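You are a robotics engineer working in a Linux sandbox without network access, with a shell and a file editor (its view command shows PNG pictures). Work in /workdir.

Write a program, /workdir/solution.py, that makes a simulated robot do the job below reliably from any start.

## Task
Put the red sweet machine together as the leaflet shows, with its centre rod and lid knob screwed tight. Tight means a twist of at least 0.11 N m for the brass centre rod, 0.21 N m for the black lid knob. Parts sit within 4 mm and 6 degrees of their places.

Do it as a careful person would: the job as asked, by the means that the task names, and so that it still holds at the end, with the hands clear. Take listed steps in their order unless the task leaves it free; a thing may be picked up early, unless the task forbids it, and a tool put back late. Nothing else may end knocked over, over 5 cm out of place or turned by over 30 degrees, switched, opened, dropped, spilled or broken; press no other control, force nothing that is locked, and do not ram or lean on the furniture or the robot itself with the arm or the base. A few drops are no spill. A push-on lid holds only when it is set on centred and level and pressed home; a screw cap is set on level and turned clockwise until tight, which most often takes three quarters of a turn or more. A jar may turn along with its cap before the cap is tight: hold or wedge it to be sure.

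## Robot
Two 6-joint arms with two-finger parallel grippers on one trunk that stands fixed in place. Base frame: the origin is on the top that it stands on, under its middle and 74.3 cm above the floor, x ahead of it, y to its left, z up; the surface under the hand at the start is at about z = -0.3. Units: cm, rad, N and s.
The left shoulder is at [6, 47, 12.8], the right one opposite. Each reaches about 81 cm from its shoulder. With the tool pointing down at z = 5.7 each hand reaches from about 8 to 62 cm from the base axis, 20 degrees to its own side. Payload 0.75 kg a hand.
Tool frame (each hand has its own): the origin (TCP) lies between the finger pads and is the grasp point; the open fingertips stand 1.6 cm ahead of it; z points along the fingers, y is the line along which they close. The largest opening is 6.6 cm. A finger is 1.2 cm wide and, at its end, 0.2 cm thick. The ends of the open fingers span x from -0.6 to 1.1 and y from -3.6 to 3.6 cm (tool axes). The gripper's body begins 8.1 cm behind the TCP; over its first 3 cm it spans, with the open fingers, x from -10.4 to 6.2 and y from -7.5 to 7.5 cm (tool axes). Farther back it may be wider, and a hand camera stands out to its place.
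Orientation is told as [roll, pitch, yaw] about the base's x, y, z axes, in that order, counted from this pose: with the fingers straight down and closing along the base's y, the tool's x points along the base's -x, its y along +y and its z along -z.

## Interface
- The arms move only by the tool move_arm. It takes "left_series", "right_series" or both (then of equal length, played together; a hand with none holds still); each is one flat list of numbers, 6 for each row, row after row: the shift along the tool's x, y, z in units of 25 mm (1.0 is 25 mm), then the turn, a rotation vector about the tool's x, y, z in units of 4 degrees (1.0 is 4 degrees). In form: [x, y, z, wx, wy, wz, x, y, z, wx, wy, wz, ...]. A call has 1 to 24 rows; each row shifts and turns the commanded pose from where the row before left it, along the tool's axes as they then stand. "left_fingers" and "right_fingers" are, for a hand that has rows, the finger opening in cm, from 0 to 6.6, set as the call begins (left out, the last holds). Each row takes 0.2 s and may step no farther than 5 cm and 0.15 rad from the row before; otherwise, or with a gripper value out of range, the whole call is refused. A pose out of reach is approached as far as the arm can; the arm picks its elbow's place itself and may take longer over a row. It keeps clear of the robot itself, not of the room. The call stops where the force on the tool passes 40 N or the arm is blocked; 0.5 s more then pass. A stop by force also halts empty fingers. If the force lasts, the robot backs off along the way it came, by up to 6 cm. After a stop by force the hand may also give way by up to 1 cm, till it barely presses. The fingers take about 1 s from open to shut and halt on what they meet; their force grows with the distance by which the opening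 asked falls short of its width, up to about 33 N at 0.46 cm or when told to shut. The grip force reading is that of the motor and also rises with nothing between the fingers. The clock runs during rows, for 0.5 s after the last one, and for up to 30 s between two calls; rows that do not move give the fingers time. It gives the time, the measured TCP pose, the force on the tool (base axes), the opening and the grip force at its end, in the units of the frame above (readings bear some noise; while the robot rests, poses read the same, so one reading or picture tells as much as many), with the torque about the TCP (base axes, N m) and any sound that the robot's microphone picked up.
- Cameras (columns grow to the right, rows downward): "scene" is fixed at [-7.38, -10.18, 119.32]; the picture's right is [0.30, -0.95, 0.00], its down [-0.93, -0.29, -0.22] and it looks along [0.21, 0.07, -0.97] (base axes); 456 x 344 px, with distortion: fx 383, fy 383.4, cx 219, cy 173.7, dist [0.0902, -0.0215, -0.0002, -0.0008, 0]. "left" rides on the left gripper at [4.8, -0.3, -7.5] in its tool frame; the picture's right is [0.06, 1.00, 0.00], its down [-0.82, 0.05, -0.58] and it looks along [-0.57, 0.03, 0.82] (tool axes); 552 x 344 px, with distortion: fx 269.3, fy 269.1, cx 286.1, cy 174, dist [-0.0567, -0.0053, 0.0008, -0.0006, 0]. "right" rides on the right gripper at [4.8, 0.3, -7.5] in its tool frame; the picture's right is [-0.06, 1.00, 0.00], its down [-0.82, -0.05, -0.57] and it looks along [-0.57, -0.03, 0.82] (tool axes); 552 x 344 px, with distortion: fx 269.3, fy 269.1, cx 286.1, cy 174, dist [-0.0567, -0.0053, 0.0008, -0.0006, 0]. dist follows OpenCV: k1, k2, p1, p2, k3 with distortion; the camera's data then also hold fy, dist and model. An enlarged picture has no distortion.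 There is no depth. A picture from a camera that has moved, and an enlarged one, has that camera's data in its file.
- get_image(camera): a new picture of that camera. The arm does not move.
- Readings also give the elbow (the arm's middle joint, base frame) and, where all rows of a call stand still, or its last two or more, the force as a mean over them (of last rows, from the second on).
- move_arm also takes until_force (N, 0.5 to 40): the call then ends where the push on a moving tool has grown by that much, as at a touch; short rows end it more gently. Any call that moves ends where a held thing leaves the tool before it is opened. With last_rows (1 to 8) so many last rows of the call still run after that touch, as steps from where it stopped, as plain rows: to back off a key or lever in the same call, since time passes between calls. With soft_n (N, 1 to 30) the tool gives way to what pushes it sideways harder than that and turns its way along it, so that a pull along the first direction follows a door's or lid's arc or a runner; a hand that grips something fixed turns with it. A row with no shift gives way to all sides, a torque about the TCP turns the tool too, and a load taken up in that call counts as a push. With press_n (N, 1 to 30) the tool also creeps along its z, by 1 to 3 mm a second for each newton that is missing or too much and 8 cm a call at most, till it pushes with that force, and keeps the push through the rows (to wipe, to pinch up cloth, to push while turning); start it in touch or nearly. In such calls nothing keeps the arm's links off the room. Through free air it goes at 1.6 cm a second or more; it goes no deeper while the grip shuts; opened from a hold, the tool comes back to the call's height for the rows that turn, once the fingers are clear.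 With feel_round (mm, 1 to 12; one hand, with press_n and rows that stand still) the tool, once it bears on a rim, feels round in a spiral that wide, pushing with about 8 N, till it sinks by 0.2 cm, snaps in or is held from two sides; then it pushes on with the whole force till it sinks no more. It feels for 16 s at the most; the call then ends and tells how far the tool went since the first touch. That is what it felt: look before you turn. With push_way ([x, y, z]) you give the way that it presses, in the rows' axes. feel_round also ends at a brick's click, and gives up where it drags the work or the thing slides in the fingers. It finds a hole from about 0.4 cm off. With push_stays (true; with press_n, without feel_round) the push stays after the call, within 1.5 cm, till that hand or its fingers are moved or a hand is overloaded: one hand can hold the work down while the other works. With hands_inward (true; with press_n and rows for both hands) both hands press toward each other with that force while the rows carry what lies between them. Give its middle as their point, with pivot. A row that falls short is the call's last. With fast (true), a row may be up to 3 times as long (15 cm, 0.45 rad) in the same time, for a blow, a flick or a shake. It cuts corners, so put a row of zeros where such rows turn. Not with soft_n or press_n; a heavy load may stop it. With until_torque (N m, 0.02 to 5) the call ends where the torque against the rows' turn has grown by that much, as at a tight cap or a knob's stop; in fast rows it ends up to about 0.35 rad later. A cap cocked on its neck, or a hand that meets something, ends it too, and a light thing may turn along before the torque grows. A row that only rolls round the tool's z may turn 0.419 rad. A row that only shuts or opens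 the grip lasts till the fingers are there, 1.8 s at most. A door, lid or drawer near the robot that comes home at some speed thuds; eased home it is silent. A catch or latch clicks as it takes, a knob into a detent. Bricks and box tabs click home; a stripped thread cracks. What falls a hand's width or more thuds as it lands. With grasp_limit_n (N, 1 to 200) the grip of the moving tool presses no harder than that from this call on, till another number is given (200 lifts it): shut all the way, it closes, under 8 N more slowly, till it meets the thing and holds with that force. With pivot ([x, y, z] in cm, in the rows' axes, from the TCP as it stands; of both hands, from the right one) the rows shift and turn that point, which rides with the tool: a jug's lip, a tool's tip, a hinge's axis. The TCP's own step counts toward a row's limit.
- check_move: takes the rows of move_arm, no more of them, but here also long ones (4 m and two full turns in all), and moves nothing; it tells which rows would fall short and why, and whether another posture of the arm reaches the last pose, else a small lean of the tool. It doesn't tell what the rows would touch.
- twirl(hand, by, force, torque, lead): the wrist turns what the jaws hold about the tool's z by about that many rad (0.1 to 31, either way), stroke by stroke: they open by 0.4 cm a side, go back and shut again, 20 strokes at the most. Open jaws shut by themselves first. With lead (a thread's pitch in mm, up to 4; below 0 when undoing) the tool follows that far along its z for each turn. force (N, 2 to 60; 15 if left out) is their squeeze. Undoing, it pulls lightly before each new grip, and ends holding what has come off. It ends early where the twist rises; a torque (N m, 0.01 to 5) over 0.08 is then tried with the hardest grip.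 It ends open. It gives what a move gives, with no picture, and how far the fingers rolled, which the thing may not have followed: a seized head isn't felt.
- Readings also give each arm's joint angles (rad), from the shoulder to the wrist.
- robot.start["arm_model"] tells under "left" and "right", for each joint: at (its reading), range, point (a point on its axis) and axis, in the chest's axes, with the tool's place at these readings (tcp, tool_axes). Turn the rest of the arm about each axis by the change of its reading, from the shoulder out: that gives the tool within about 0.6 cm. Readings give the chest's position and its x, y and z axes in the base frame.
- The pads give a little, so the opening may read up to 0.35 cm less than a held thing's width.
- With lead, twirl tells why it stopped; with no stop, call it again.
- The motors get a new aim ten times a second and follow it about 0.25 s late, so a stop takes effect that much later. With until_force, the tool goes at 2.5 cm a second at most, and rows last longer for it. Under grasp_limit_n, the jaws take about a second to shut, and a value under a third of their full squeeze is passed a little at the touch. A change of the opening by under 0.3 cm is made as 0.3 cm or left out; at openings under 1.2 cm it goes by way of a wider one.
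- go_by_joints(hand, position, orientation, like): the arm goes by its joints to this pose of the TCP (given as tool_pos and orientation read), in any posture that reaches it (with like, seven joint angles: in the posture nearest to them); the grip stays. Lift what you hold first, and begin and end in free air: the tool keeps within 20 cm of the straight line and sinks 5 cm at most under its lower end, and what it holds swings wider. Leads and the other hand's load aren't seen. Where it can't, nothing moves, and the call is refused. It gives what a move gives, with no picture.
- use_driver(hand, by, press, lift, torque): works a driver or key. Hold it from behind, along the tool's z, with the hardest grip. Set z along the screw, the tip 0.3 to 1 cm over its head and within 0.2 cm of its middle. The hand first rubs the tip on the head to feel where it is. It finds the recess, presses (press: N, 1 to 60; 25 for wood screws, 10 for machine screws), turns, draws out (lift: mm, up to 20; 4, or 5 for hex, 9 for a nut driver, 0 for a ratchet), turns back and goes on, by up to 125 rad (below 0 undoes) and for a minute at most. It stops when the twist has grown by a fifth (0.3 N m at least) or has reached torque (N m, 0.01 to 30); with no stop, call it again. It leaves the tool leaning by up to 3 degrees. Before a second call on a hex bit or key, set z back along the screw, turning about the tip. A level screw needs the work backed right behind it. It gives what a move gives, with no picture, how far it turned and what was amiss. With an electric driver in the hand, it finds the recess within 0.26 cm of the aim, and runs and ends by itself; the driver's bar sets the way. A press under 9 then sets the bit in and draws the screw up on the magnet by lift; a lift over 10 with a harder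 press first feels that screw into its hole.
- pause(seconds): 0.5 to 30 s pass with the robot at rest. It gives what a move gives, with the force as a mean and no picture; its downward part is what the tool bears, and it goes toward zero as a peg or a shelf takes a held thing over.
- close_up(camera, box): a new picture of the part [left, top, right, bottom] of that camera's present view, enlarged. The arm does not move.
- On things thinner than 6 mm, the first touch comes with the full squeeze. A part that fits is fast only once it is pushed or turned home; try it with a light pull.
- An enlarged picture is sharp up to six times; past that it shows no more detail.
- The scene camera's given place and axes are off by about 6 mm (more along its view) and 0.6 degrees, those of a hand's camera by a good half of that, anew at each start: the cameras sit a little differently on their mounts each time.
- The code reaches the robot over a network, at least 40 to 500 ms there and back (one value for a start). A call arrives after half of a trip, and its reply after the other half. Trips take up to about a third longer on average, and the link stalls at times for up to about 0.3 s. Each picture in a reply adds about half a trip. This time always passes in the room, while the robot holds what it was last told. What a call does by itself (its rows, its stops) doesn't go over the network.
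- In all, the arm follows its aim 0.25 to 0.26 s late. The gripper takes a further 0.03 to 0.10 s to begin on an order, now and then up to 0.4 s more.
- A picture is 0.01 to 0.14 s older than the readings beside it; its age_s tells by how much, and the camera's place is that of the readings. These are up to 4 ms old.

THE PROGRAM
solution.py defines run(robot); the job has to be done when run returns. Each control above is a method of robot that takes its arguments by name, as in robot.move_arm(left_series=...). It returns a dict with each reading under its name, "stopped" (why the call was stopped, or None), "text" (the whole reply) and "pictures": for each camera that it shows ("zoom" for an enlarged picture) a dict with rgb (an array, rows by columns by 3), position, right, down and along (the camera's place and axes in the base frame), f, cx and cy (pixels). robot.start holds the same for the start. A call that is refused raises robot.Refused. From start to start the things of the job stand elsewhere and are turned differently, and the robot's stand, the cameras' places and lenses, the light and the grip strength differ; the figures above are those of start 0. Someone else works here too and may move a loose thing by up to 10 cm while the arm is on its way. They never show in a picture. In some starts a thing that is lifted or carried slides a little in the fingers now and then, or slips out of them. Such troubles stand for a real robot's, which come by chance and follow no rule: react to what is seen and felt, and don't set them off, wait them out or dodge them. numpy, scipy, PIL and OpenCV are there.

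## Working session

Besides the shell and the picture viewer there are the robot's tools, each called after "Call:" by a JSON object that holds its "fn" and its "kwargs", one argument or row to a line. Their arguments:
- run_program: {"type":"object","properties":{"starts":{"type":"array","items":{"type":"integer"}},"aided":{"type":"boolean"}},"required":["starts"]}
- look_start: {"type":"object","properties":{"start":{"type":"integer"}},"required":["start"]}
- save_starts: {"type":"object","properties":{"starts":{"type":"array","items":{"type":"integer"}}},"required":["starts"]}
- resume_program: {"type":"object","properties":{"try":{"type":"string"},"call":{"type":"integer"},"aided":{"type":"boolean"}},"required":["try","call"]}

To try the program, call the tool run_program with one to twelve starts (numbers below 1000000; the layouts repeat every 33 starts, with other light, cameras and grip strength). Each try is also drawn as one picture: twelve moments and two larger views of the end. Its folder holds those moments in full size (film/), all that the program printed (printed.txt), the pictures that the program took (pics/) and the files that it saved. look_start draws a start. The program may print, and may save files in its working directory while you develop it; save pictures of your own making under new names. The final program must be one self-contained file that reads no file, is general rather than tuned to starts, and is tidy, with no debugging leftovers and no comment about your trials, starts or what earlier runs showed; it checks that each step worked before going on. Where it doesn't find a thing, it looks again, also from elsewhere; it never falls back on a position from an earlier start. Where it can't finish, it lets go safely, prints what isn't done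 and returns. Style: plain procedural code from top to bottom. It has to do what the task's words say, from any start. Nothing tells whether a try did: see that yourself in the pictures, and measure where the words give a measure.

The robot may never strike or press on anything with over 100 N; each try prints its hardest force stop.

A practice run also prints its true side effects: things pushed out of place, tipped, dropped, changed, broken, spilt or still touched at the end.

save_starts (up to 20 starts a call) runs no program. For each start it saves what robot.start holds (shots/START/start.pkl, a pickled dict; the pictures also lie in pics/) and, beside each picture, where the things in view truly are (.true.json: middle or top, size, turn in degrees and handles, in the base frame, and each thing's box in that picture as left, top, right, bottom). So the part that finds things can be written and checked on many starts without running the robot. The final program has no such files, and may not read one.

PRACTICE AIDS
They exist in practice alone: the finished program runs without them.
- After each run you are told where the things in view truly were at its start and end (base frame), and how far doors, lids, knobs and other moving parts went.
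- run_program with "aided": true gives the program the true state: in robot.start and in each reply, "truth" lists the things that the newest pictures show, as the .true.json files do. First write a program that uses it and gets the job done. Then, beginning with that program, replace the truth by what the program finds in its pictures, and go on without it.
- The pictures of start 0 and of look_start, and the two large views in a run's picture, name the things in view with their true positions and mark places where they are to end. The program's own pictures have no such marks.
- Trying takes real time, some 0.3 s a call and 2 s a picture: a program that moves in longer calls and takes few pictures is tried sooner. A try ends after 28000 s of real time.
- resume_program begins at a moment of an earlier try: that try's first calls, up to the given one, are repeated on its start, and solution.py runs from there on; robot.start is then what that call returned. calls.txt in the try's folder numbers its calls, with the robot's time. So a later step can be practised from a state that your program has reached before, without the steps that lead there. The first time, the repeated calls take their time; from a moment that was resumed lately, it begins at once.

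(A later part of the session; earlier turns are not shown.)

```bash
cd /workdir/dev; cat s4_vision.py
```

```text
# ---------------------------------------------------------------- pictures, and fitting shapes to their edges

def camera_pose(picture):
    axes = np.array([picture["right"], picture["down"], picture["along"]]).T
    return frame(picture["position"], Rotation.from_matrix(axes).as_matrix())


def lens_of(picture):
    return dict(focal=np.array([picture["f"], picture.get("fy", picture["f"])]), centre=np.array([picture["cx"], picture["cy"]]),
                dist=np.array(picture.get("dist", np.zeros(5)), float), size=np.array(picture["rgb"].shape[1::-1]))


def sight(camera, q=None):
    """A camera's lens, its pose and the arms that may block it, now or with its arm in posture q."""
    balls = [arm_balls(hand, q, OPEN) if hand == camera and q is not None else arm_balls(hand) for hand in HANDS]
    centres, radii = np.vstack([b[0] for b in balls]), np.concatenate([b[1] for b in balls])
    pose = SCENE["pose"] if camera == "scene" else tool(camera, q) @ ARM[camera]["eye"]
    beyond = np.linalg.norm(centres - pose[:3, 3], axis=1) > radii + 1.5
    lens = SCENE["lens"] if camera == "scene" else ARM[camera]["lens"]
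    return dict(lens, camera=camera, pose=pose, blocks=(apply(inv(pose), centres[beyond]), radii[beyond] + 0.2))


def make_view(camera, picture):
    tone = cv2.GaussianBlur(16 * np.sqrt(picture["rgb"].astype(np.float32) + 4), (0, 0), 0.8)
    return dict(sight(camera), **lens_of(picture), tone=tone)


def project(view, points):
    local = apply(inv(view["pose"]), points)
    flat = local[..., :2] / np.maximum(local[..., 2:], 1e-3)
    if view["dist"].any():
        k1, k2, p1, p2, _ = view["dist"]
        square = np.minimum((flat ** 2).sum(-1, keepdims=True), 2.5)
        flat = flat * (1 + k1 * square + k2 * square ** 2 + 2 * np.clip(flat, -2, 2) @ [[p2], [p1]]) + square * (p2, p1)
    return flat * view["focal"] + view["centre"]


def photograph(robot, camera, points=None, margin=1.0):
    """A picture, enlarged on these points if any are given."""
    if points is None:
        return make_view(camera, take_readings(robot.get_image(camera=camera))["pictures"][camera])
    whole = sight(camera)
    pixels = project(whole, points)
    inside = in_picture(whole, pixels)
    if not inside.any():
        return photograph(robot, camera)
    rim = margin * whole["focal"] / np.linalg.norm(points[inside] - whole["pose"][:3, 3], axis=1).mean()
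    low, high = pixels[inside].min(0) - rim, pixels[inside].max(0) + rim
    half = np.maximum((high - low) / 2, whole["size"] / 12)
    corners = np.clip([(low + high) / 2 - half, (low + high) / 2 + half], 0, whole["size"])
    reply = robot.close_up(camera=camera, box=[int(value) for value in corners.ravel()])
    return make_view(camera, take_readings(reply)["pictures"]["zoom"])


def in_picture(view, pixels):
    return ((pixels > 3) & (pixels < view["size"] - 4)).all(-1)


def stroke(a, b, pitch=0.5, radius=0.0):
    """Edge samples along a line: rows of point, direction and the signed radius of a rod whose contour is meant."""
    a, b = np.array(a, float), np.array(b, float)
    count = int(np.linalg.norm(b - a) / pitch) + 2
    points = a + (b - a) * (np.arange(count)[:, None] + 0.75) / (count + 0.5)
    return np.hstack([points, np.tile(np.r_[unit(b - a), radius], (count, 1))])


def contours(a, b, radius):
    return np.vstack([stroke(a, b, 0.4, side * radius) for side in (-1, 1)])


def outline(corners, z, pitch=0.5):
    return np.vstack([stroke((*corners[i - 1], z), (*corners[i], z), pitch) for i in range(len(corners))])


def rectangle(half_x, half_y, z, x=0.0, y=0.0, pitch=0.5):
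    return outline([(x + i * half_x, y + j * half_y) for i, j in CORNERS], z, pitch)


def uprights(corners, bottom, top, pitch=0.5):
    return np.vstack([stroke((x, y, bottom), (x, y, top), pitch) for x, y in corners])


def cage(half_x, half_y, bottom, top, pitch=0.5):
    return np.vstack([rectangle(half_x, half_y, bottom, pitch=pitch), rectangle(half_x, half_y, top, pitch=pitch),
                      uprights(np.multiply(CORNERS, (half_x, half_y)), bottom, top, pitch)])


def ring(radius, z, x=0.0, y=0.0):
    a = circle(int(16 + 10 * radius))
    return np.c_[x + radius * np.cos(a), y + radius * np.sin(a), z + 0 * a, -np.sin(a), np.cos(a), 0 * a, 0 * a]


def moved_edges(T, edges):
    return np.hstack([apply(T, edges[:, :3]), edges[:, 3:6] @ T[:3, :3].T, edges[:, 6:]])


def all_round(edges, count):
    return np.vstack([moved_edges(turn(z=angle), edges) for angle in circle(count)])


POST_PROFILE = [apply(turn(z=angle), (x, y, 0))[:2] for angle in circle(4)
                for x, y in ((0.8, -0.25), (0.4, -0.25), (0.4, 0.25), (0.8, 0.25), (0.8, 0.8))]
EDGES = {
    "body": [rectangle(6.7, 6.7, DECK, pitch=0.8), rectangle(3.9, 3.9, DECK, pitch=0.7), ring(0.3, SPINDLE_TOP),
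             all_round(rectangle(0.83, 0.83, DECK, SOCKET, SOCKET), 4), uprights(np.multiply(CORNERS, 6.7), 2, DECK, 1)],
    "front": [rectangle(7.8, 9.5, z, y=-1.7, pitch=1) for z in (0, 1.2)]
             + [rectangle(3, 2, 3, y=-8.8), uprights([(-3.6, -7.9), (3.6, -7.9)], 5, 9.45)],
    "coin plate": [cage(2.95, 0.29, 0, 5.5, 0.4)],
    "wheel": [ring(3.75, 1), ring(3.75, 0), ring(1.19, 2.4), ring(0.55, 2.4), all_round(ring(1, 1, 2.5), 3)],
    "stirrer": [ring(1.19, 1.4), ring(0.55, 1.4), ring(1.19, 0), all_round(contours((1.2, 0, 0.25), (3.3, 0, 0.25), 0.26), 4)],
    "rod": [ring(1.08, 0), ring(1.08, 1.5), ring(0.98, 5.5), ring(0.98, 8.3), ring(0.3, 12)],
    "post": [outline(POST_PROFILE, POST_LENGTH), outline(POST_PROFILE, 0), uprights(np.multiply(CORNERS, 0.8), 0, POST_LENGTH)],
    "pane": [cage(4.75, 0.15, 0, PANE_HEIGHT)],
    "lid": [cage(6.6, 6.6, 0, 1.2, 0.7), ring(1.8, 2.8), ring(0.68, 2.8)],
    "knob": [ring(1.56, 1.75), ring(1.56, 0.05)],
    "post rack": [cage(6, 10, 0, 2, 1)],
    "pane rack": [cage(6.2, 10, 0, 2.6, 1)],
    "leaflet": [moved_edges(shift(0, -0.5, 13.6) @ turn(x=0.955), rectangle(21, 15.8, 0, pitch=1.5))],
}
EDGES = {kind: np.vstack(edges + [contours((x, y, z - half), (x, y, z + half), radius)
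                                  for x, y, z, radius, _, half, is_round in SHAPE[kind] if is_round])
         for kind, edges in EDGES.items()}


def hidden_by(kind, T, points, eye, grow):
    """Which points a shape, grown by that much, hides from the eye."""
    solids, back = SHAPE[kind], inv(T)
    origin = apply(back, eye) - solids[:, :3]
    ray = ((points - eye) @ back[:3, :3].T)[:, None] + 1e-9
    half = solids[:, 3:6] + grow
    first, second = (-half - origin) / ray, (half - origin) / ray
    enter, leave = np.minimum(first, second).max(2), np.maximum(first, second).min(2)
    a, b = (ray[..., :2] ** 2).sum(2), (ray[..., :2] * origin[:, :2]).sum(2)
    spread = np.sqrt(np.maximum(b * b - a * ((origin[:, :2] ** 2).sum(1) - half[:, 0] ** 2), 0))
    enter = np.where(solids[:, 6], np.maximum(enter, (-b - spread) / a), enter)
    leave = np.where(solids[:, 6], np.minimum(leave, (-b + spread) / a), leave)
    return (np.maximum(enter, 0) < np.minimum(leave, 1)).any(1)


def in_sight(view, points, ignore=()):
    """Which points lie in the picture with no arm or opaque thing in front of them."""
    seen = in_picture(view, project(view, points))
    local = apply(inv(view["pose"]), points[seen])
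    centres, radii = view["blocks"]
    along = unit(local) @ centres.T
    near = (centres ** 2).sum(1) - along ** 2 < radii ** 2
    seen[seen] = ~(near & (along > 0) & (along < np.linalg.norm(local, axis=1)[:, None] + 0.2)).any(1)
    eye = view["pose"][:3, 3]
    rays = unit(points[seen] - eye)
    for name, thing in THING.items() if len(rays) else ():
        kind = thing["kind"]
        if name not in ignore and kind not in ("pane", "clutter") and thing["pose"] is not None:
            T, (middle, radius) = pose_of(name), BOUNDS[kind]
            way = apply(T, middle) - eye
            if way @ way - max((rays @ way).max(), 0) ** 2 < radius ** 2:
                seen[seen] = ~hidden_by(kind, T, points[seen], eye, 0.05)
    return seen


def facing_edges(kind, T, eye):
    """The edges and contours of a shape at pose T that the shape itself doesn't hide from the eye."""
    edges = moved_edges(T, EDGES[kind])
    points, ways, radii = edges[:, :3], edges[:, 3:6], edges[:, 6:]
    side = np.cross(ways, eye - points)
    distance = np.linalg.norm(side, axis=1, keepdims=True)
    across = distance[:, 0] > np.maximum(0.14 * np.linalg.norm(eye - points, axis=1), np.abs(radii[:, 0]))
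    sine = np.clip(radii / (distance + 1e-9), -1, 1)
    points += radii * (np.sqrt(1 - sine ** 2) * unit(side) + sine * np.cross(unit(side), ways))
    return edges[across & ~hidden_by(kind, T, points, eye, -0.01)]


def visible_edges(view, name, T):
    """Points, pixels and picture normals of the edges of a thing at pose T that this view shows."""
    edges = facing_edges(kind_of(name), T, view["pose"][:3, 3])
    edges = edges[in_sight(view, edges[:, :3], (name,))]
    pixels = project(view, edges[:, :3])
    along = unit(project(view, edges[:, :3] + 0.01 * edges[:, 3:6]) - pixels)
    return edges[:, :3], pixels, along[:, ::-1] * (-1, 1)


def pixels_per_cm(view, point):
    return view["focal"][0] / np.maximum(apply(inv(view["pose"]), point)[..., 2], 3)


def nearest_edges(view, pixels, normals, span):
    """Along each normal: the offset of the likeliest edge within span pixels, and whether there is one."""
    offsets = np.arange(-span - 1, span + 1.01, 0.5)
    grid = (pixels[:, None] + normals[:, None] * offsets[:, None]).astype(np.float32)
    profile = cv2.remap(view["tone"], grid[..., 0], grid[..., 1], cv2.INTER_LINEAR, borderMode=cv2.BORDER_REPLICATE)
    slope = np.linalg.norm(profile[:, 2:] - profile[:, :-2], axis=2)
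    before, here, after, offsets = slope[:, :-2], slope[:, 1:-1], slope[:, 2:], offsets[2:-2]
    merit = np.minimum(here, 10 + 0.1 * here) * np.exp(-0.85 * (offsets / span) ** 2)
    merit *= (here >= before) & (here > after) & (here > 3)
    best = (np.arange(len(pixels)), merit.argmax(1))
    fine = (after - before)[best] / np.maximum((2 * here - before - after)[best], 1e-6)
    return offsets[best[1]] + 0.25 * np.clip(fine, -1, 1), merit[best] > 0


def refine(name, T, views, spread, about=None, span=0.4):
    """Fit a thing's pose to the edges in the views.

    spread: how far it may plausibly shift and turn, in the frame about (by default level, at its middle).
    Returns the pose, the share and the number of its visible edge samples that fit, and the fit's information matrix.
    """
    centre = apply(T, middle_of(kind_of(name)))
    about = frame(centre) if about is None else about
    prior = np.diag(1 / np.maximum(spread, 1e-5) ** 2)
    change, start = np.zeros(6), inv(about) @ T
    for width in span * np.array([1, 0.7, 0.45, 0.3, 0.2, 0.15]):
        rows, misses, scales, total = [np.zeros((0, 6))], [[]], [[]], 0
        for view in views:
            points, pixels, normals = visible_edges(view, name, T)
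            if len(points):
                search = max(width * pixels_per_cm(view, centre), 2.5)
                offsets, found = nearest_edges(view, pixels, normals, search)
                local = apply(inv(view["pose"]), points)
                pull = np.c_[normals, -(normals * local[:, :2]).sum(1) / local[:, 2]] * view["focal"][0] / local[:, 2:]
                pull = pull @ (inv(about) @ view["pose"])[:3, :3].T
                rows.append(np.c_[pull, np.cross(apply(inv(about), points) - change[:3], pull)][found])
                misses.append(offsets[found])
                scales.append(np.full(found.sum(), max(search / 4, 0.02 * pixels_per_cm(view, centre))))
                total += len(points)
        rows, misses, scales = np.vstack(rows), np.concatenate(misses), np.concatenate(scales)
        step = np.zeros(6)
        for blur in (2, 1.5, 1, 1, 1):
            weights = 0.3 / ((blur * scales) ** 2 + (misses - rows @ step) ** 2)
            information = rows.T @ (rows * weights[:, None])
            step = np.linalg.solve(information + prior, rows.T @ (weights * misses) - prior @ change)
        change += step
        T = about @ twist(change) @ start
    count = int((np.abs(misses - rows @ step) < 1.6 * scales).sum())
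    return dict(pose=T, share=count / max(total, 1), count=count, information=information)


def edge_maps(view, radius):
    """For eight directions: how clearly an edge passes within radius pixels, less the clutter around."""
    radius = int(np.clip(round(radius), 1, 12))
    if ("maps", radius) not in view:
        tone = view["tone"] if radius < 3 else cv2.GaussianBlur(view["tone"], (0, 0), 1.0)
        dx, dy = cv2.Sobel(tone, -1, 1, 0, scale=1 / 8), cv2.Sobel(tone, -1, 0, 1, scale=1 / 8)
        slopes = [np.linalg.norm(dx * float(np.cos(a)) + dy * float(np.sin(a)), axis=2) for a in circle(16)[:8]]
        disc = cv2.getStructuringElement(cv2.MORPH_ELLIPSE, (2 * radius - 1,) * 2)
        maps = []
        for i in range(8):
            clear = np.maximum(slopes[i] - slopes[i - 4] - 0.7, 0)
            near = cv2.GaussianBlur(cv2.dilate(clear / (clear + 3), disc), (0, 0), 0.5 * radius)
            maps.append(near - 0.7 * cv2.blur(near, (8 * radius + 5,) * 2))
        view["maps", radius] = np.array(maps)
    return view["maps", radius]


def match(name, poses, shifts, views, pitch):
    """Of these poses, each tried with all shifts: the one whose edges the views show best, and its score."""
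    best = (-1, poses[0])
    squares = (shifts ** 2).sum(1)
    for T in poses:
        score, count = np.zeros(len(shifts)), 0.2 * len(views) * len(EDGES[kind_of(name)])
        for view in views:
            points, _, normals = visible_edges(view, name, T)
            if len(points):
                maps = edge_maps(view, 0.5 * pitch * pixels_per_cm(view, points.mean(0)))
                ways = np.round(np.arctan2(normals[:, 1], normals[:, 0]) * 8 / np.pi).astype(int) % 8
                pixels = np.clip(project(view, points + shifts[:, None]) + 0.5, 0, view["size"] - 1).astype(int)
                score += (maps[ways, pixels[..., 1], pixels[..., 0]] * in_picture(view, pixels)).sum(1)
                count += len(points)
        score *= (1 - 0.2 * squares / (squares.max() + 0.1)) / count
        if score.max() > best[0]:
            best = (score.max(), frame(shifts[score.argmax()]) @ T)
    return best


def fit_resting(name, poses, views):
    """Fit a thing that rests within a centimetre of one of these poses."""
    lean = 0.04 if kind_of(name) in ("post", "pane", "coin plate") else 0.004
    T = match(name, poses, lattice(1.05, 1.05, 0, 0.15), views, 0.25)[1]
    return refine(name, T, views, (0.5, 0.5, 0.1, lean, lean, 0.1), span=0.3)


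def fit_one_view(name, T, view):
    """Let a fitted pose take up the small errors of one view."""
    return refine(name, T, [view], (0.15, 0.15, 0.05, 0.004, 0.004, 0.01), span=0.25)


def viewpoints(hand, target, distances, count=1500):
    """Postures in which the hand's camera has the target in the part of its picture that the fingers leave free."""
    eye, found = ARM[hand]["eye"], []
    for _ in range(count):
        yaw, tilt, roll, right, down = DICE.uniform((-np.pi, -1.3, -0.4, -0.5, -0.38), (np.pi, 0.4, 0.4, 0.5, -0.1))
        T = turn(z=yaw) @ turn(y=tilt) @ turn(x=roll) @ DOWN
        way = (T @ eye)[:3, :3] @ unit(np.array([right, down, 1])) * DICE.uniform(*distances)
        q = reach(hand, frame(target - way - (T @ eye)[:3, 3]) @ T, 0.05)
        if q is not None and q[4] > 0.4 and abs(q[3]) < 1.7:
            found.append((q, -way))
    return found


def from_new_side(views, points, steepness):
    """A preference for near viewpoints of that steepness that see the points from another side than these views do."""
    sides = [unit(view["pose"][:3, 3] - points.mean(0)) for view in views]
    return lambda way: (2 * abs(unit(way)[2] - steepness) + np.linalg.norm(way) / 30
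                        + sum(2.5 * max(0, unit(way) @ side - 0.4) for side in sides))


def go_and_see(robot, hand, points, distances, preference, ignore=()):
    """Bring the hand's camera to where it sees the points. preference rates the vector from them to the camera."""
    def blocked(q):
        if clearance(hand, q, OPEN) < 3:
            return np.inf
        return 4 * (1 - in_sight(sight(hand, q), points[::len(points) // 60 + 1], ignore).mean())

    options = [(preference(way) + 0.08 * np.abs(q - ARM[hand]["q"]).max(), q)
               for q, way in viewpoints(hand, points.mean(0), distances)]
    best = cheapest(options, blocked)
    if best is None:
        raise Trouble(f"the {hand} camera finds no place to look from")
    travel(robot, hand, best[1])
    if ARM[hand]["width"] < OPEN - 0.4:
        set_fingers(robot, hand, OPEN, 1)
```

```bash
cd /workdir/dev; cat s5_calib.py s6_find.py
```

```text
# ---------------------------------------------------------------- calibrating the arms and cameras on the body

SIGHTINGS = []  # hand, joint readings, the deck's pose in the camera, and the weight of that pose
NOMINAL = np.r_[np.zeros(14), 0.5, np.zeros(3)]
PLAY = np.array([0.018, 0.004, 0.014, 0.04, 0.04, 0.04] + [0.35] * 3 + [0.005] * 3 + [0.2, 0.2, 0.6] + [0.006] * 3)


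def wake(robot):
    start = robot.start
    for hand in HANDS:
        ARM[hand] = dict(held=None, anchored=False, way=np.zeros(6), trim=np.zeros(6), drag=np.ones(6),
                         lens=lens_of(start["pictures"][hand]))
    take_readings(start)
    for hand, arm in ARM.items():
        arm["command"] = arm["q"]
        arm["mount"] = inv(SHOULDER[hand] @ chain(arm["q"])[0]) @ camera_pose(start["pictures"][hand])
        set_calibration(hand, NOMINAL)
    SCENE.update(lens=lens_of(start["pictures"]["scene"]), pose=shift(z=NOMINAL[14]) @ camera_pose(start["pictures"]["scene"]))


def upright(x, y, yaw, z=0.0):
    return shift(x, y, z) @ turn(z=yaw)


def landmark():
    """The part by which the machine is made out, and the height of its flat top."""
    return ("lid", 1.2) if THING.get("lid", {}).get("fitted") else ("body", DECK)


def fit_machine(view, slack, swing):
    """The landmark's pose as one view shows it, sought within slack and swing of where it should be. None if unclear."""
    name, top = landmark()
    T, jump = pose_of(name), np.eye(4)
    if slack:
        pitch = max(0.35, slack / 18)
        poses = [T @ shift(z=z) @ turn(z=yaw) for yaw, z, _ in lattice(swing, 0.05 * (slack > 2), 0, 0.05) * (1, 20, 0)]
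        jump = match(name, poses, lattice(slack, slack, 0, pitch), [view], 1.4 * pitch)[1] @ inv(T)
        view = dict(view, pose=inv(jump) @ view["pose"])  # moving the camera instead keeps the machine's parts together
        T = refine(name, T, [view], [1] * 3 + [0.05] * 3, T @ shift(z=top), 0.7)["pose"]
    fit = refine(name, T, [view], [0.5] * 3 + [0.02] * 3 if slack else (0.2, 0.2, 0.1, 0.003, 0.003, 0.01), T @ shift(z=top), 0.33)
    return dict(fit, pose=jump @ fit["pose"]) if fit["share"] > 0.6 and fit["count"] > 40 else None


def note_sighting(hand, view, fit):
    covariance = np.linalg.inv(fit["information"] + 1e-3 * np.eye(6)) + np.diag([0.03] * 3 + [0.0017] * 3) ** 2
    weight = np.linalg.cholesky(np.linalg.inv(covariance)).T
    SIGHTINGS.append((hand, ARM[hand]["q"], inv(view["pose"]) @ fit["pose"] @ shift(z=DECK), weight))


def solve_calibration():
    """Fit both arms' errors and the body's place to all sightings. Returns how far each sighting is off, in sigmas."""
    def misses(values):
        rows = []
        for hand, errors in zip(HANDS, values[:36].reshape(2, 18)):
            set_calibration(hand, NOMINAL + PLAY * errors)
        for hand, q, seen, weight in SIGHTINGS:
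            off = inv(tool(hand, q) @ ARM[hand]["eye"] @ seen) @ upright(*values[36:], DECK)
            rows.append(weight @ np.r_[off[:3, 3], off[2, 1], off[0, 2], off[1, 0]])
        return np.array(rows)

    def costs(values):
        rows = misses(values)
        return np.r_[(rows / (1 + (rows ** 2).sum(1, keepdims=True) / 25) ** 0.3).ravel(), values[:36],
                     0.01 * (values[36:] - guess[36:])]

    stand = (*pose_of("body")[:2, 3], yaw_of(pose_of("body")))
    guess = np.concatenate([(ARM[hand]["calibration"] - NOMINAL) / PLAY for hand in HANDS] + [stand])
    values = least_squares(costs, guess, x_scale="jac", max_nfev=25, ftol=1e-5).x
    move_body(upright(*values[36:]))
    return np.sqrt((misses(values) ** 2).mean(1))


def move_body(T):
    """Put the body at T, with all that has been fitted to it."""
    change = T @ inv(THING["body"]["pose"])
    for name, thing in THING.items():
        if name == "body" or thing.get("fitted"):
            thing["pose"] = change @ thing["pose"]


def deck_points():
    name, top = landmark()
    return apply(pose_of(name), lattice(6, 6, 0, 3) + (0, 0, top + 0.1))


def machine_view(robot, hand, name, slack=2):
    """An enlarged picture of a part, its camera placed by what that camera sees of the machine. None if that is unclear.

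    Where the machine is plainly seen to have been pushed aside, by slack at most, its pose follows.
    """
    mark, top = landmark()
    wide = photograph(robot, hand, points_of(mark), max(1.5, 0.8 * slack))
    fit = fit_machine(wide, 0, 0)
    if slack and (not fit or fit["share"] < 0.7):
        wider = fit_machine(wide, slack, 0.4 if slack < 5 else 0.75)
        if wider and wider["share"] > 0.72 and wider["count"] > max(70, 1.1 * fit["count"] if fit else 0):
            fit = wider
    if not fit:
        return None
    seen, old = fit["pose"] @ shift(z=top), pose_of(mark) @ shift(z=top)
    distance, angle = apart(seen, old)
    if slack and (distance > 0.35 or angle > 0.025) and fit["share"] > 0.72 and fit["count"] > 70:
        move_body(upright(*seen[:2, 3], yaw_of(seen)) @ inv(upright(*old[:2, 3], yaw_of(old))) @ pose_of("body"))
    view = wide if name == mark else photograph(robot, hand, points_of(name), 2)
    return dict(view, pose=pose_of(mark) @ inv(fit["pose"]) @ view["pose"])


def calibrate(robot, hand, wanted=8):
    """Look at the body from postures that differ as much as can be, and fit the arm's errors to what is seen.

    Returns whether the body was made out often enough.
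    """
    def merit(q):
        if not good:
            return unit(sight(hand, q)["pose"][:3, 3] - deck_points().mean(0))[2]
        return min(np.linalg.norm((q - old) * (2, 1.5, 1.5, 1, 1, 0.5)) for old in tried)

    tried, good = [], 0
    park(robot, OTHER[hand])
    while good < wanted and len(tried) < 3 * good + 5:
        slack = (4.5, 4.5, 3, 1.5, 0.7)[min(good, 4)] if SIGHTINGS else 9
        options = viewpoints(hand, deck_points().mean(0), (20 if good else 28, 42), 2500)
        postures = sorted((q for q, way in options if unit(way)[2] > 0.55), key=merit, reverse=True)
        tried.append(next((q for q in postures if clearance(hand, q) > 4.5
                           and in_sight(sight(hand, q), deck_points(), ("body",)).mean() > 0.9), PARKED))
        travel(robot, hand, tried[-1])
        view = photograph(robot, hand, deck_points(), 1.5 + slack)
        fit = fit_machine(view, slack, 0.03 * slack if SIGHTINGS else np.pi / 4)
        if fit and fit["count"] > 100:
            note_sighting(hand, view, fit)
            good = sum(off < 3 for off, sighting in zip(solve_calibration(), SIGHTINGS) if sighting[0] == hand)
    return good >= wanted - 2


# ---------------------------------------------------------------- finding things on the table

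TABLE = (np.array([26, -4, 0]), 32, 56)  # an area: its middle and half sizes
RACKS = {"post": [shift(x, y, 0.6) for x in (-3.5, 3.5) for y in (-7.2, -0.5, 0.5, 7.2)],  # seats, for either turn of the rack
         "pane": [shift(0, y, 0.6) for y in (-7.7, -2.7, 2.7, 7.7)]}
LARGEST_FIRST = ("leaflet", "post rack", "post", "pane rack", "pane", "lid", "wheel", "rod", "coin plate", "stirrer", "knob")


def survey(robot, area, count):
    """Pictures from high above, count from each free hand, that show an area from several sides."""
    spots = lattice(*area[1:], 0, 3) + area[0] + (0, 0, 1)
    views, need = [], np.ones(len(spots))

    def shown(view):
        way = view["pose"][:3, 3] - spots
        return in_sight(view, spots) * np.clip((70 - np.linalg.norm(way, axis=1)) / 30, 0, 1) * (unit(way)[:, 2] > 0.5)

    def gain(option):
        _, view, share = option
        own_side = np.clip(0.6 + spots[:, 1] / SHOULDER[view["camera"]][1, 3], 0.2, 1)
        return share @ (need * own_side) * min([1] + [apart(view["pose"], old["pose"])[0] / 15 for old in views])

    for hand in [hand for hand in HANDS if not ARM[hand]["held"]]:
        park(robot, OTHER[hand])
        postures = [q for spot in DICE.choice(spots, 80) for q, way in viewpoints(hand, spot, (32, 48), 50)
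                    if unit(way)[2] > 0.6 and clearance(hand, q) > 4]
        options = [(q, view, shown(view)) for q in postures for view in [sight(hand, q)]]
        for _ in range(count if options else 0):
            travel(robot, hand, max(options, key=gain)[0])
            views.append(photograph(robot, hand, spots, 5))
            need *= 1 - 0.55 * shown(views[-1])
    return views


def red_heaps(views):
    """The two spots of the table over which the views show the most red, in a bulk like the body's."""
    spots = lattice(*TABLE[1:], 0, 1.5) + TABLE[0]
    bulk = np.array([(4.5 * np.cos(angle), 4.5 * np.sin(angle), z) for angle in circle(5) for z in (2, 6, 10)])
    points = (spots[:, None] + bulk).reshape(-1, 3)
    seen, red = np.zeros((2, len(points)))
    for view in views:
        shown = in_sight(view, points)
        columns, rows = project(view, points[shown]).astype(int).T
        colours = view["tone"][rows, columns]
        red[shown] += np.clip((colours[:, 0] / colours[:, 1:].max(1) - 1.2) / 0.15, 0, 1)
        seen += shown
    score = red.reshape(len(spots), -1).sum(1) / (seen.reshape(len(spots), -1).sum(1) + 8)
    first = spots[score > 0.9 * score.max() - 1e-9]
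    first = first[np.linalg.norm(first - spots[score.argmax()], axis=1) < 6].mean(0)
    return first, spots[np.argmax(score * (np.linalg.norm(spots - first, axis=1) > 15))]


def busy_blocks(views, area):
    """The middles of the 5 cm squares of an area where nearly all views show edges that belong to no known thing."""
    spots = lattice(*area[1:], 0, 1) + area[0] + (0, 0, 0.8)
    seen, busy = np.zeros((2, len(spots)))
    for view in views:
        shown = in_sight(view, spots)
        columns, rows = project(view, spots[shown]).astype(int).T
        rough = np.linalg.norm(cv2.morphologyEx(view["tone"], cv2.MORPH_GRADIENT, np.ones((3, 3))), axis=2)
        plain = np.uint8(rough < max(11, 3 * np.median(np.r_[0, rough[rows, columns]])))
        busy[shown] += cv2.distanceTransform(plain, cv2.DIST_L2, 3)[rows, columns] < 0.9 * pixels_per_cm(view, spots[shown])
        seen += shown
    busy = np.uint8((busy > 0.7 * seen) & (free_space(spots, ("clutter",)) > 0.7))
    cores = cv2.erode(busy.reshape(2 * area[2] + 1, -1), np.ones((3, 3)), borderValue=0).ravel() > 0
    return 5 * np.unique(np.round(spots[cores] / 5), axis=0)


def radius_of(kind, T):
    """How far a shape at pose T reaches out sideways from its middle."""
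    return np.linalg.norm((apply(T, SKIN[kind]) - apply(T, middle_of(kind)))[:, :2], axis=1).max()


def stances(kind, rest, pitch):
    """A resting pose, centred on the origin and turned in steps that shift its rim by pitch."""
    step = pitch / radius_of(kind, rest)
    alike = 1 if rest[2, 2] < 0.99 else SEAT[kind][2] if kind in SEAT else 2
    yaws = np.arange(-0.6, 0.6, step) - np.pi / 2 if kind == "leaflet" else np.arange(0, 2 * np.pi / alike, step)
    return [turn(z=yaw) @ frame(apply(rest, middle_of(kind)) * (-1, -1, 0)) @ rest for yaw in yaws]


def table_guesses(name, views, area, rests):
    """(score, pose) of the best match in each part of the area that may hold the thing."""
    kind, found = kind_of(name), []
    pitch = 1.0 if BOUNDS[kind][1] > 8 else 0.5
    poses = [T for rest in rests for T in stances(kind, rest, 1.8 * pitch)]
    for block in lattice(10, 30, 0, 5) + (62, 0, 0) if kind == "leaflet" else busy_blocks(views, area):
        spots = lattice(3, 3, 0, pitch) + block + (0, 0, 1.1)
        spots = spots[free_space(spots, ("clutter",)) > 1]
        if len(spots):
            clearest = sorted(views, key=lambda view: -in_sight(view, spots).sum() * pixels_per_cm(view, block))[:5]
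            found.append(match(name, [frame(block) @ T for T in poses], (spots - block) * (1, 1, 0), clearest, 1.3 * pitch))
    return found


def seat_guesses(name, views, seats):
    """(score, pose) for each of the seats that no like part is known to fill."""
    filled = [pose_of(other) for other, thing in THING.items() if thing["kind"] == kind_of(name) and thing["pose"] is not None]
    return [(match(name, [T], lattice(0.8, 0.8, 0, 0.4), views, 0.7)[0], T) for T in seats
            if all(apart(T, other)[0] > 2 for other in filled)]


def likeliest(kind, found, count):
    """The best of these (score, pose) that lie apart from each other."""
    kept = []
    for score, T in sorted(found, key=lambda guess: -guess[0]):
        if all(np.linalg.norm(apply(T, middle_of(kind)) - apply(other, middle_of(kind))) > 0.9 + 2 * (kind not in RACKS) for _, other in kept):
            kept.append((score, T))
    return kept[:count]


def guesses(name, views, area):
    """The poses at which the views seem to show a thing, the likeliest first."""
    kind, last = kind_of(name), THING[name].get("last")
    rack, content = THING.get(kind + " rack", {}).get("pose"), kind.removesuffix(" rack")
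    found = []
    if last is not None and kind in SEAT:
        found += seat_guesses(name, views, [pose_of("body") @ nearest_goal(kind, place, last) for place in places(kind)])
    if rack is not None:
        found += seat_guesses(name, views, [rack @ seat for seat in RACKS[kind]])
    if last is not None or kind not in RACKS:
        found += table_guesses(name, views, area, RESTING[kind][:1] if last is None else RESTING[kind])
    if content != kind:
        def filling(T):
            scores = [score for score, _ in seat_guesses(content + " 1", views, [T @ seat for seat in RACKS[content]])]
            return sum(sorted(scores)[-4:]) / 4

        found = [(score + filling(T), T) for score, T in likeliest(kind, found, 10)]
    return likeliest(kind, found, 3)


def confirm(robot, name, T):
    """Look closely, from two sides, whether a thing is near the pose T. If so, note where it is."""
    kind = kind_of(name)
    points, middle = apply(T, SKIN[kind]), frame(apply(T, middle_of(kind)))
    hand, views = free_hand(middle[:3, 3]), []
    park(robot, OTHER[hand])
    for _ in range(2):
        go_and_see(robot, hand, points, (22, 36 + BOUNDS[kind][1]), from_new_side(views, points, 0.8))
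        views.append(photograph(robot, hand, points, 2))
    swung = [middle @ turn(z=rim / radius_of(kind, T)) @ inv(middle) @ T for rim in np.linspace(-2.1, 2.1, 15) * (1, 0.2)[kind in RACKS]]
    T = fit_resting(name, swung, views)["pose"]
    fits = [fit_one_view(name, T, view) for view in views]
    if min(fit["share"] for fit in fits) > 0.45 and sum(fit["share"] for fit in fits) > 1.1:
        THING[name].update(pose=T, lost=False)
    return not THING[name]["lost"]


def seek(robot, views, area):
    """Go after each lost thing where the views seem to show it. Returns those that stay lost."""
    lost = [name for name, thing in THING.items() if thing.get("lost")]
    for name in lost:
        if any(confirm(robot, name, T) for _, T in guesses(name, views, area)) and name == "leaflet":
            THING["tall clutter"]["pose"] = None
    return [name for name in lost if THING[name]["lost"]]


def find_machine(robot):
    mark, views = landmark()[0], []
    for slack in (2, 12, 12, 16, 16):
        hand = free_hand(pose_of("body")[:3, 3] + DICE.uniform(-20, 20, 3))
        park(robot, OTHER[hand])
        go_and_see(robot, hand, deck_points(), (24 + slack / 2, 45), from_new_side(views, deck_points(), 0.8), (mark,))
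        views.append(sight(hand))
        if machine_view(robot, hand, mark, slack):
            THING["body"]["lost"] = False
            return
    raise Trouble("the machine can't be found")


def find_lost_things(robot, views=None):
    """Search for lost things: in these views or where they last were, and then all over the table."""
    if THING["body"].get("lost"):
        find_machine(robot)
    for kind in RACKS:
        loose = [thing for thing in THING.values() if thing["kind"] in (kind, kind + " rack") and not thing.get("fitted")]
        if any(thing.get("lost") for thing in loose):
            for thing in loose:
                thing["lost"] = True
    lost, area = [name for name, thing in THING.items() if thing.get("lost")], TABLE
    for name in lost:
        if THING[name]["pose"] is not None:
            area = (np.round(points_of(name).mean(0) * (1, 1, 0)), 20, 20)
            THING[name].update(last=pose_of(name), pose=None)
    THING["clutter"]["pose"] = np.eye(4)
    for _ in range(3):
        if lost:
            lost = seek(robot, views or survey(robot, area, 7 if area is TABLE else 3), area)
            views, area = None, TABLE
    THING["clutter"]["pose"] = None
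    if lost:
        raise Trouble(f"the {lost[0]} can't be found")


def find_body(robot):
    """Find the body by its colour, and calibrate one arm on it. Returns that arm."""
    views = [make_view(camera, picture) for camera, picture in robot.start["pictures"].items()]
    for count in (0, 3, 3):
        for hand in HANDS:
            park(robot, hand)
        views += [photograph(robot, "scene")] + (survey(robot, TABLE, count) if count else [])
        for spot in red_heaps(views):
            THING["body"]["pose"] = frame(spot)
            if calibrate(robot, free_hand(spot)):
                return free_hand(spot)
            THING["body"]["pose"] = None
            SIGHTINGS.clear()
    raise Trouble("the body can't be found")


def get_bearings(robot):
    THING.update({"room": dict(kind="room", pose=np.eye(4)), "body": dict(kind="body", pose=None),
                  "clutter": dict(kind="clutter", pose=np.eye(4)), "tall clutter": dict(kind="clutter", pose=shift(58, 0, 13))})
    if not calibrate(robot, OTHER[find_body(robot)]):
        raise Trouble("one of the cameras can't make out the body")
    views = survey(robot, TABLE, 7)
    find_front(views)
    for kind in LARGEST_FIRST:
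        for name in [f"{kind} {number}" for number in (1, 2, 3, 4)] if kind in RACKS else [kind]:
            THING[name] = dict(kind=kind, pose=None, lost=True)
    find_lost_things(robot, views)


def find_front(views):
    """The deck looks alike from four sides; the base plate, the rails and the tray tell which is the front."""
    turns = [pose_of("body") @ turn(z=angle) for angle in circle(4)]
    THING["body"]["kind"] = "front"
    scores = [match("body", [T], lattice(0.2, 0.2, 0, 0.2), views, 0.6)[0] for T in turns]
    THING["body"].update(kind="body", pose=turns[np.argmax(scores)])
    return scores
```

```bash
cd /workdir/dev; cat s7_job.py s8_screw.py s9_main.py
```

```text
# ---------------------------------------------------------------- measuring parts closely

def fit_held(name, views):
    """Fit a held part where it should be and where it may have slid to. The second has to fit clearly better."""
    T, pads = pose_of(name), tool(holder(name)) @ shift(z=1)
    swung = [pads @ turn(y=angle) @ inv(pads) @ T for angle in np.linspace(-0.3, 0.3, 25)]
    slid = match(name, swung, lattice(1.2, 0.2, 1.2, 0.2) @ pads[:3, :3].T, views, 0.25)[1]
    first, second = (refine(name, start, views, (0.2, 0.15, 0.2, 0.02, 0.04, 0.02), pads, 0.25) for start in (T, slid))
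    return second if second["share"] > first["share"] + 0.06 and second["count"] > first["count"] else first


def look_again(robot, hand, name, earlier):
    """Fit a part's pose to earlier views and a new one. The new one counts most: it shares the errors of the hand."""
    view = photograph(robot, hand, points_of(name), 1.8)
    views = earlier + [view]
    fit = fit_held(name, views) if holder(name) else fit_resting(name, [pose_of(name)], views)
    fit = fit_one_view(name, fit["pose"], view)
    if fit["share"] < 0.5 and not holder(name):
        THING["body" if THING[name].get("fitted") else name]["lost"] = True
        raise Trouble(f"the {name} isn't where it was")
    set_pose(name, fit["pose"])
    return views


def views_around(robot, hand, name):
    """Two pictures of a part at the machine, from different sides."""
    views, tried = [], []
    for _ in range(5):
        points = np.vstack([points_of(name)[::len(SKIN[kind_of(name)]) // 30 + 1], deck_points()])
        go_and_see(robot, hand, points, (20, 38), from_new_side(tried, points, 0.65), (name, "body"))
        tried.append(sight(hand))
        stood = pose_of("body")
        view = machine_view(robot, hand, name)
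        views = [dict(old, pose=pose_of("body") @ inv(stood) @ old["pose"]) for old in views] + [view] * bool(view)
        if len(views) == 2:
            return views
    THING["body"]["lost"] = True
    raise Trouble("the machine isn't where it was")


def measure_hold(robot, hand):
    """Measure the held part against the machine, so that the hand's own errors drop out."""
    arm = ARM[hand]
    name = arm["held"]
    stood = pose_of("body")
    views = views_around(robot, OTHER[hand], name)
    if apart(stood, pose_of("body"))[0] > 0.8 or apart(stood, pose_of("body"))[1] > 0.1:
        raise Trouble("the machine has been moved")
    travel(robot, OTHER[hand], PARKED)
    own = machine_view(robot, hand, name, slack=0)
    fit = fit_held(name, views + [own] * bool(own))
    if fit["share"] < 0.4:
        raise Trouble(f"the {name} can't be made out in the fingers")
    set_pose(name, fit["pose"])
    distance, angle = apart(inv(arm["grip"]), arm["grasp"]["pose"])
    if distance > 0.6 or angle > 0.09:
        arm["grasp"] = dict(arm["grasp"], pose=inv(arm["grip"]), away=back_off(kind_of(name), inv(arm["grip"])))
        raise Trouble(f"the {name} has slid in the fingers")


# ---------------------------------------------------------------- taking and leaving parts

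def grips(hand, grasp):
    return max(grasp["width"] - 0.45, 0.1) < ARM[hand]["width"] < grasp["width"] + 0.35


def release(robot, hand):
    arm = ARM[hand]
    set_pose(arm["held"], pose_of(arm["held"]))
    arm["held"] = None
    set_fingers(robot, hand, arm["grasp"]["width"] + 0.8, 5)
    glide(robot, hand, tool(hand) @ shift(z=1.2 - arm["grasp"]["away"]), pace=0.7)


def close_in(robot, hand, name, grasp):
    """Look at a part from two sides and bring the open fingers around it."""
    def before():
        return pick_poses(kind_of(name), pose_of(name), grasp)[2]

    ARM[hand]["grasp"] = grasp
    last_side = unit((before() @ ARM[hand]["eye"])[:3, 3] - points_of(name).mean(0))
    go_and_see(robot, hand, points_of(name), (16, 26),
               lambda way: abs(unit(way) @ last_side - 0.65) + 3 * max(0, 0.6 - unit(way)[2]), (name,))
    views = look_again(robot, hand, name, [])
    set_fingers(robot, hand, max(grasp["opening"], 4.5), 1)
    travel(robot, hand, joints(hand, before()))
    look_again(robot, hand, name, views)
    set_fingers(robot, hand, grasp["opening"], 1)
    at = pose_of(name) @ grasp["pose"]
    glide(robot, hand, at @ shift(z=1 - grasp["away"]), at @ shift(z=-0.5), pace=0.7)
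    glide(robot, hand, at, pace=0.2)
    settle(robot, hand, at)


def pick(robot, hand, name, grasp):
    """Take a part from where it rests, or from the other hand."""
    giver = holder(name)
    close_in(robot, hand, name, grasp)
    at, _, before, lifted = pick_poses(kind_of(name), pose_of(name), grasp)
    set_fingers(robot, hand, 0, 6)
    if not grips(hand, grasp):
        set_fingers(robot, hand, grasp["opening"], 5)
        glide(robot, hand, before, pace=0.7)
        raise Trouble(f"the fingers missed the {name}")
    off = inv(tool(hand)) @ at
    if giver:
        release(robot, giver)
    ARM[hand].update(held=name, grip=shift(off[0, 3], 0, off[2, 3]) @ turn(y=rotvec(off)[1]) @ inv(grasp["pose"]))
    if giver:
        park(robot, giver)
    else:
        glide(robot, hand, lifted, pace=0.5)


def lower(robot, hand, aim, entry, floor, berth=(0, 0)):
    """Lower the held part till it is floor above the aim, or till it bears on something. Returns its height above the aim.

    It is steered closely over the aim till it has sunk to entry, and keeps the berth till shortly before that.
    """
    def offset():
        return pose_of(ARM[hand]["held"])[:3, 3] - aim[:3, 3]

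    stall, waits, free_force = 0, 0, 1
    for _ in range(70):
        side, height = offset()[:2], offset()[2]
        above = height > entry + 0.05 and stall < 0.3
        if height < floor + 0.1 or (height < entry and np.abs(side).max() > 0.7):
            break
        side -= np.multiply(berth, height > entry + 0.9) if above else np.clip(side, -0.18, 0.18)
        drop = 0.2 if abs(height - entry) < 0.9 or height < max(floor, 0) + 0.9 else 0.35 if above else 0.6
        if above and height < entry + 0.45 and np.abs(side).max() > 0.07 and waits < 5:
            drop, waits = 0, waits + 1
        force = nudge(robot, hand, np.r_[-0.6 * side, -drop])[hand + "_wrist_force"][2]
        sinks = height - offset()[2] > max(0.4 * drop, 0.05)
        stall = 0 if sinks else stall + drop
        if stall > 1.15 or force > free_force + (5 if stall > 0.3 else 14):
            break
        if sinks and above:
            free_force = max(free_force, force)
    return offset()[2]


def set_down(robot, hand, spot):
    arm = ARM[hand]
    name = arm["held"]
    travel(robot, hand, joints(hand, shift(z=3) @ spot @ inv(arm["grip"])))
    glide(robot, hand, shift(z=1.2) @ spot @ inv(arm["grip"]), pace=0.4)
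    lower(robot, hand, spot, 0.2, -0.6)
    nudge(robot, hand, (0, 0, 0.4))
    release(robot, hand)
    set_pose(name, spot)
    park(robot, hand)


# ---------------------------------------------------------------- fitting parts to the machine

PECKS = [(0, 0), (0, 0), (0, 0.12), (0, -0.12), (0.12, 0), (-0.12, 0)]


def insert(robot, hand, goal):
    """Lower the held part into its seat. Where it meets the rim, lift it and try again a little to one side."""
    arm = ARM[hand]
    kind = kind_of(arm["held"])
    _, entry, _, short = SEAT[kind]
    berth = -0.3 * (kind == "coin plate") * pose_of("body")[:2, 1]  # the plate has to pass the edge of the deck
    for peck in PECKS:
        aim = pose_of("body") @ goal @ shift(*peck)
        hover = shift(*berth, hover_height(kind)) @ aim @ inv(arm["grip"])
        rise = shift(z=max(hover[2, 3] - tool(hand)[2, 3], 0)) @ tool(hand)
        glide(robot, hand, between(rise, hover, 0.5), hover, shift(z=-0.3) @ hover, pace=0.3)
        settle(robot, hand, shift(z=-0.3) @ hover, 0.35)
        if lower(robot, hand, aim, entry, short or -0.6, berth) < short + min(0.6, entry / 2):
            nudge(robot, hand, (0, 0, 0.4 * (short == 0)))
            return
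    glide(robot, hand, hover, pace=0.4)
    raise Trouble(f"the {arm['held']} doesn't go into its seat")


def inspect(robot, hand, name, goal):
    """Check from two sides that a part sits in its place."""
    views = views_around(robot, hand, name)
    place = THING["body"]["pose"] @ goal
    fit = refine(name, place, views, (0.2, 0.2, 0.3, 0.02, 0.02, 0.05), place, 0.3)
    distance, angle = apart(fit["pose"], place)
    if fit["share"] < 0.4 or distance > 0.35:
        THING[name]["lost"] = True
        raise Trouble(f"the {name} isn't in its place")
    THING[name].update(pose=fit["pose"], fitted=True)


def carry_over(robot, hand, place):
    """Bring the held part down to just above its place. Returns the turn in which it is to go in."""
    name, grasp = ARM[hand]["held"], ARM[hand]["grasp"]
    best = best_goal(name, place, hand, grasp)
    if not best:
        raise Trouble(f"this hold doesn't bring the {name} to its place")
    hover = place_poses(kind_of(name), best[1], grasp)[0]
    higher = next(pose for pose in (shift(z=z) @ hover for z in (1.5, 1, 0.5, 0)) if reach(hand, pose) is not None)
    travel(robot, hand, joints(hand, higher))
    glide(robot, hand, hover, pace=0.4)
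    return best[1]


def advance(robot, kind, place):
    """Bring a part of this kind one grasp nearer to the place. Returns whether it is there."""
    names = [name for name, thing in THING.items() if thing["kind"] == kind and not thing.get("fitted")]
    for name in names:
        goal = nearest_goal(kind, place, pose_of(name))
        if not holder(name) and apart(pose_of("body") @ goal, pose_of(name))[0] < 0.6:
            inspect(robot, free_hand(pose_of(name)[:3, 3]), name, goal)
            return True
    names = [name for name in names if holder(name)] or names
    direct, name = min(((plan_direct(name, place), name) for name in names), key=lambda pair: cost_of(pair[0]))
    plan = direct and direct[1:]
    while not plan and names:
        name = names.pop()
        plan = plan_two_grasps(name, place)
    if not plan:
        raise Trouble(f"no grasp brings a {kind} to its place")
    hand, grasp = plan[:2]
    park(robot, OTHER[hand])
    if not holder(name):
        pick(robot, hand, name, grasp)
    if direct:
        goal = carry_over(robot, hand, place)
        measure_hold(robot, hand)
        insert(robot, hand, goal)
        release(robot, hand)
        inspect(robot, hand, name, goal)
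    elif kind in HANDED_OVER:
        travel(robot, hand, joints(hand, plan[2] @ grasp["pose"]))
        pick(robot, plan[3], name, plan[4])
    else:
        set_down(robot, hand, plan[2])
    return bool(direct)


# ---------------------------------------------------------------- screwing

PITCH, THREAD_TURN = 0.125, 24.5
TWIST = {"rod": 0.11, "knob": 0.21}  # N m at which each is tight
PRESS = {"rod": 2.5, "knob": 5}  # N that keep the thread engaged and the machine from turning along
WRIST_DRAG = 0.05  # N m that the wrist reads when it turns freely


def stroke_angles(hand, name, grasp):
    """The widest clockwise sweep about the part's axis that the hand can make with this grasp."""
    sweeps, before = [[]], None
    for angle in np.arange(0, -4 * np.pi, -0.1):
        T = THING[name]["pose"] @ turn(z=angle) @ grasp["pose"]
        q = joints(hand, T)
        fine = strain(hand, [T, shift(z=0.5) @ T]) < 0.8 and squeeze(hand, [shift(z=-0.2) @ T], grasp["opening"], name, 0) < np.inf
        if not fine or before is None or np.abs(q - before).max() > 0.5:
            sweeps.append([])
        if fine:
            sweeps[-1].append(angle)
        before = q
    return np.array(max(sweeps, key=len))


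def plan_strokes(name):
    """The hand, the grasp, the sweep and the angle at which to come in and go out."""
    best, least = None, np.inf
    for grasp in sorted({g["tilt"]: g for g in GRASPS[kind_of(name)]}.values(), key=lambda g: abs(g["tilt"])):
        for hand in HANDS if abs(grasp["tilt"]) / 20 < least - 0.5 else ():
            angles = stroke_angles(hand, name, grasp)
            doors = [(abs(angle - angles.mean()), angle) for angle in angles
                     if reach(hand, THING[name]["pose"] @ turn(z=angle) @ grasp["pose"] @ shift(z=-grasp["away"])) is not None]
            cost = abs(grasp["tilt"]) / 20 + 30 / max(len(angles), 1)
            if doors and len(angles) > 6 and cost < least:
                best, least = (hand, grasp, angles, min(doors)[1]), cost
    if best is None:
        raise Trouble(f"no hand can turn the {name}")
    return best


def screw_tight(robot, name):
    """Turn a part clockwise, stroke by stroke, till it holds its twist in two grips running."""
    hand, grasp, angles, door = plan_strokes(name)
    thing, needed = THING[name], TWIST[kind_of(name)]
    thing.setdefault("turned", 0.0)

    def at(angle):
        return thing["pose"] @ turn(z=angle) @ grasp["pose"]

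    def sweep(start, end):
        path = [joints(hand, at(angle)) for angle in np.linspace(start, end, int(abs(end - start) / 0.11) + 2)]
        if any(q is None for q in path):
            raise Trouble(f"the {name} is out of reach")
        return path

    def resists(torque):
        return torque > needed * (0.5 if thing["turned"] > 0.75 * THREAD_TURN else 1)

    def tighten(angle, finest):
        """One stroke, which ends soon after the part resists. Returns the angle reached and the highest twist."""
        torques = [0]
        while angle > angles[-1] + 0.05 and sum(map(resists, torques)) < 2 and torques[-1] < 1.3 * needed:
            step = min(np.clip(THREAD_TURN - 3 - thing["turned"], finest, 0.9), angle - angles[-1])
            step = min(step, 0.1) if resists(torques[-1]) else step
            reply = follow(robot, hand, sweep(angle, angle - step), PRESS[kind_of(name)])
            torques.append(reply[hand + "_wrist_torque"][2] - WRIST_DRAG)
            thing["pose"] = thing["pose"] @ shift(z=-PITCH * step / (2 * np.pi) * (thing["turned"] < THREAD_TURN))
            angle, thing["turned"] = angle - step, thing["turned"] + step
            if not grips(hand, grasp):
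                return angle, 0
        return angle, max(torques)

    park(robot, OTHER[hand])
    close_in(robot, hand, name, dict(grasp, pose=turn(z=door) @ grasp["pose"]))
    angle, held, limit = door, [], thing["turned"] + 1.6 * THREAD_TURN
    while sum(torque > needed for torque in held) < 2 and len(held) < 5 and thing["turned"] < limit:
        start = angles[0] if not held or angle < angles[-1] + 1 else angle - 0.15
        follow(robot, hand, sweep(angle, start))
        settle(robot, hand, at(start))
        set_fingers(robot, hand, 0, 5)
        angle, torque = tighten(start, 0.1 if held else 0.2)
        held = held + [torque] if resists(torque) else []
        follow(robot, hand, [ARM[hand]["q"]] * 3, **{hand + "_fingers": grasp["opening"]})
    follow(robot, hand, sweep(angle, door))
    glide(robot, hand, at(door) @ shift(z=-grasp["away"]), pace=0.7)
    if len(held) < 2:
        raise Trouble(f"the {name} doesn't get tight")
    print(f"The {name} held a twist of {max(held):.2f} N m.")
    inspect(robot, hand, name, upright(0, 0, 0, SEAT[kind_of(name)][0] - THREAD))
    return True


# ---------------------------------------------------------------- the job

def get_clear(robot, hand):
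    """Draw the hand out of a tight spot: upward with a part, backward without."""
    arm, T = ARM[hand], tool(hand)
    if not arm["held"] and "grasp" in arm and arm["width"] < arm["grasp"]["width"] + 0.5:
        follow(robot, hand, [arm["q"]] * 4, **{hand + "_fingers": arm["grasp"]["opening"]})
    for distance in range(14):
        pose = shift(z=distance) @ T if arm["held"] else T @ shift(z=-distance)
        q = joints(hand, pose)
        if q is None:
            break
        if clearance(hand, q) > 0.8:
            glide(robot, hand, pose, pace=0.5)
            break
    park(robot, hand)


def persist(robot, step, *details):
    """Repeat a step till it is done. After a mishap, get the hands clear and look for what has gone astray."""
    mishap = None
    for _ in range(10):
        try:
            if mishap:
                for hand in HANDS:
                    get_clear(robot, hand)
                find_lost_things(robot)
                mishap = None
            if step(robot, *details):
                return
        except Trouble as trouble:
            print("Trying again:", trouble)
            mishap = trouble
    raise mishap or Trouble("a part gets no nearer to its place")


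def let_go(robot):
    for hand, arm in ARM.items():
        try:
            get_clear(robot, hand)
            name = arm["held"]
            if name:
                best = cheapest([(strain(hand, pick_poses(kind_of(name), spot, arm["grasp"])), spot) for spot in free_spots(name)],
                                lambda spot: pick_room(name, spot, hand, arm["grasp"]))
                if best:
                    set_down(robot, hand, best[1])
        except Trouble as trouble:
            print(f"The {hand} hand isn't clear:", trouble)


def run(robot):
    wake(robot)
    to_do = list(SEAT)
    try:
        get_bearings(robot)
        while to_do:
            kind = to_do[0]
            for place in sorted(places(kind), key=lambda place: -min(map(cost_of, ways_to_place(kind, place)), default=0)):
                persist(robot, advance, kind, place)
            if kind in TWIST:
                persist(robot, screw_tight, kind)
            to_do.pop(0)
        print("The sweet machine is assembled.")
    except Trouble as trouble:
        print(f"Stopped because {trouble}. Not done: {', '.join(to_do)}.")
    let_go(robot)
```

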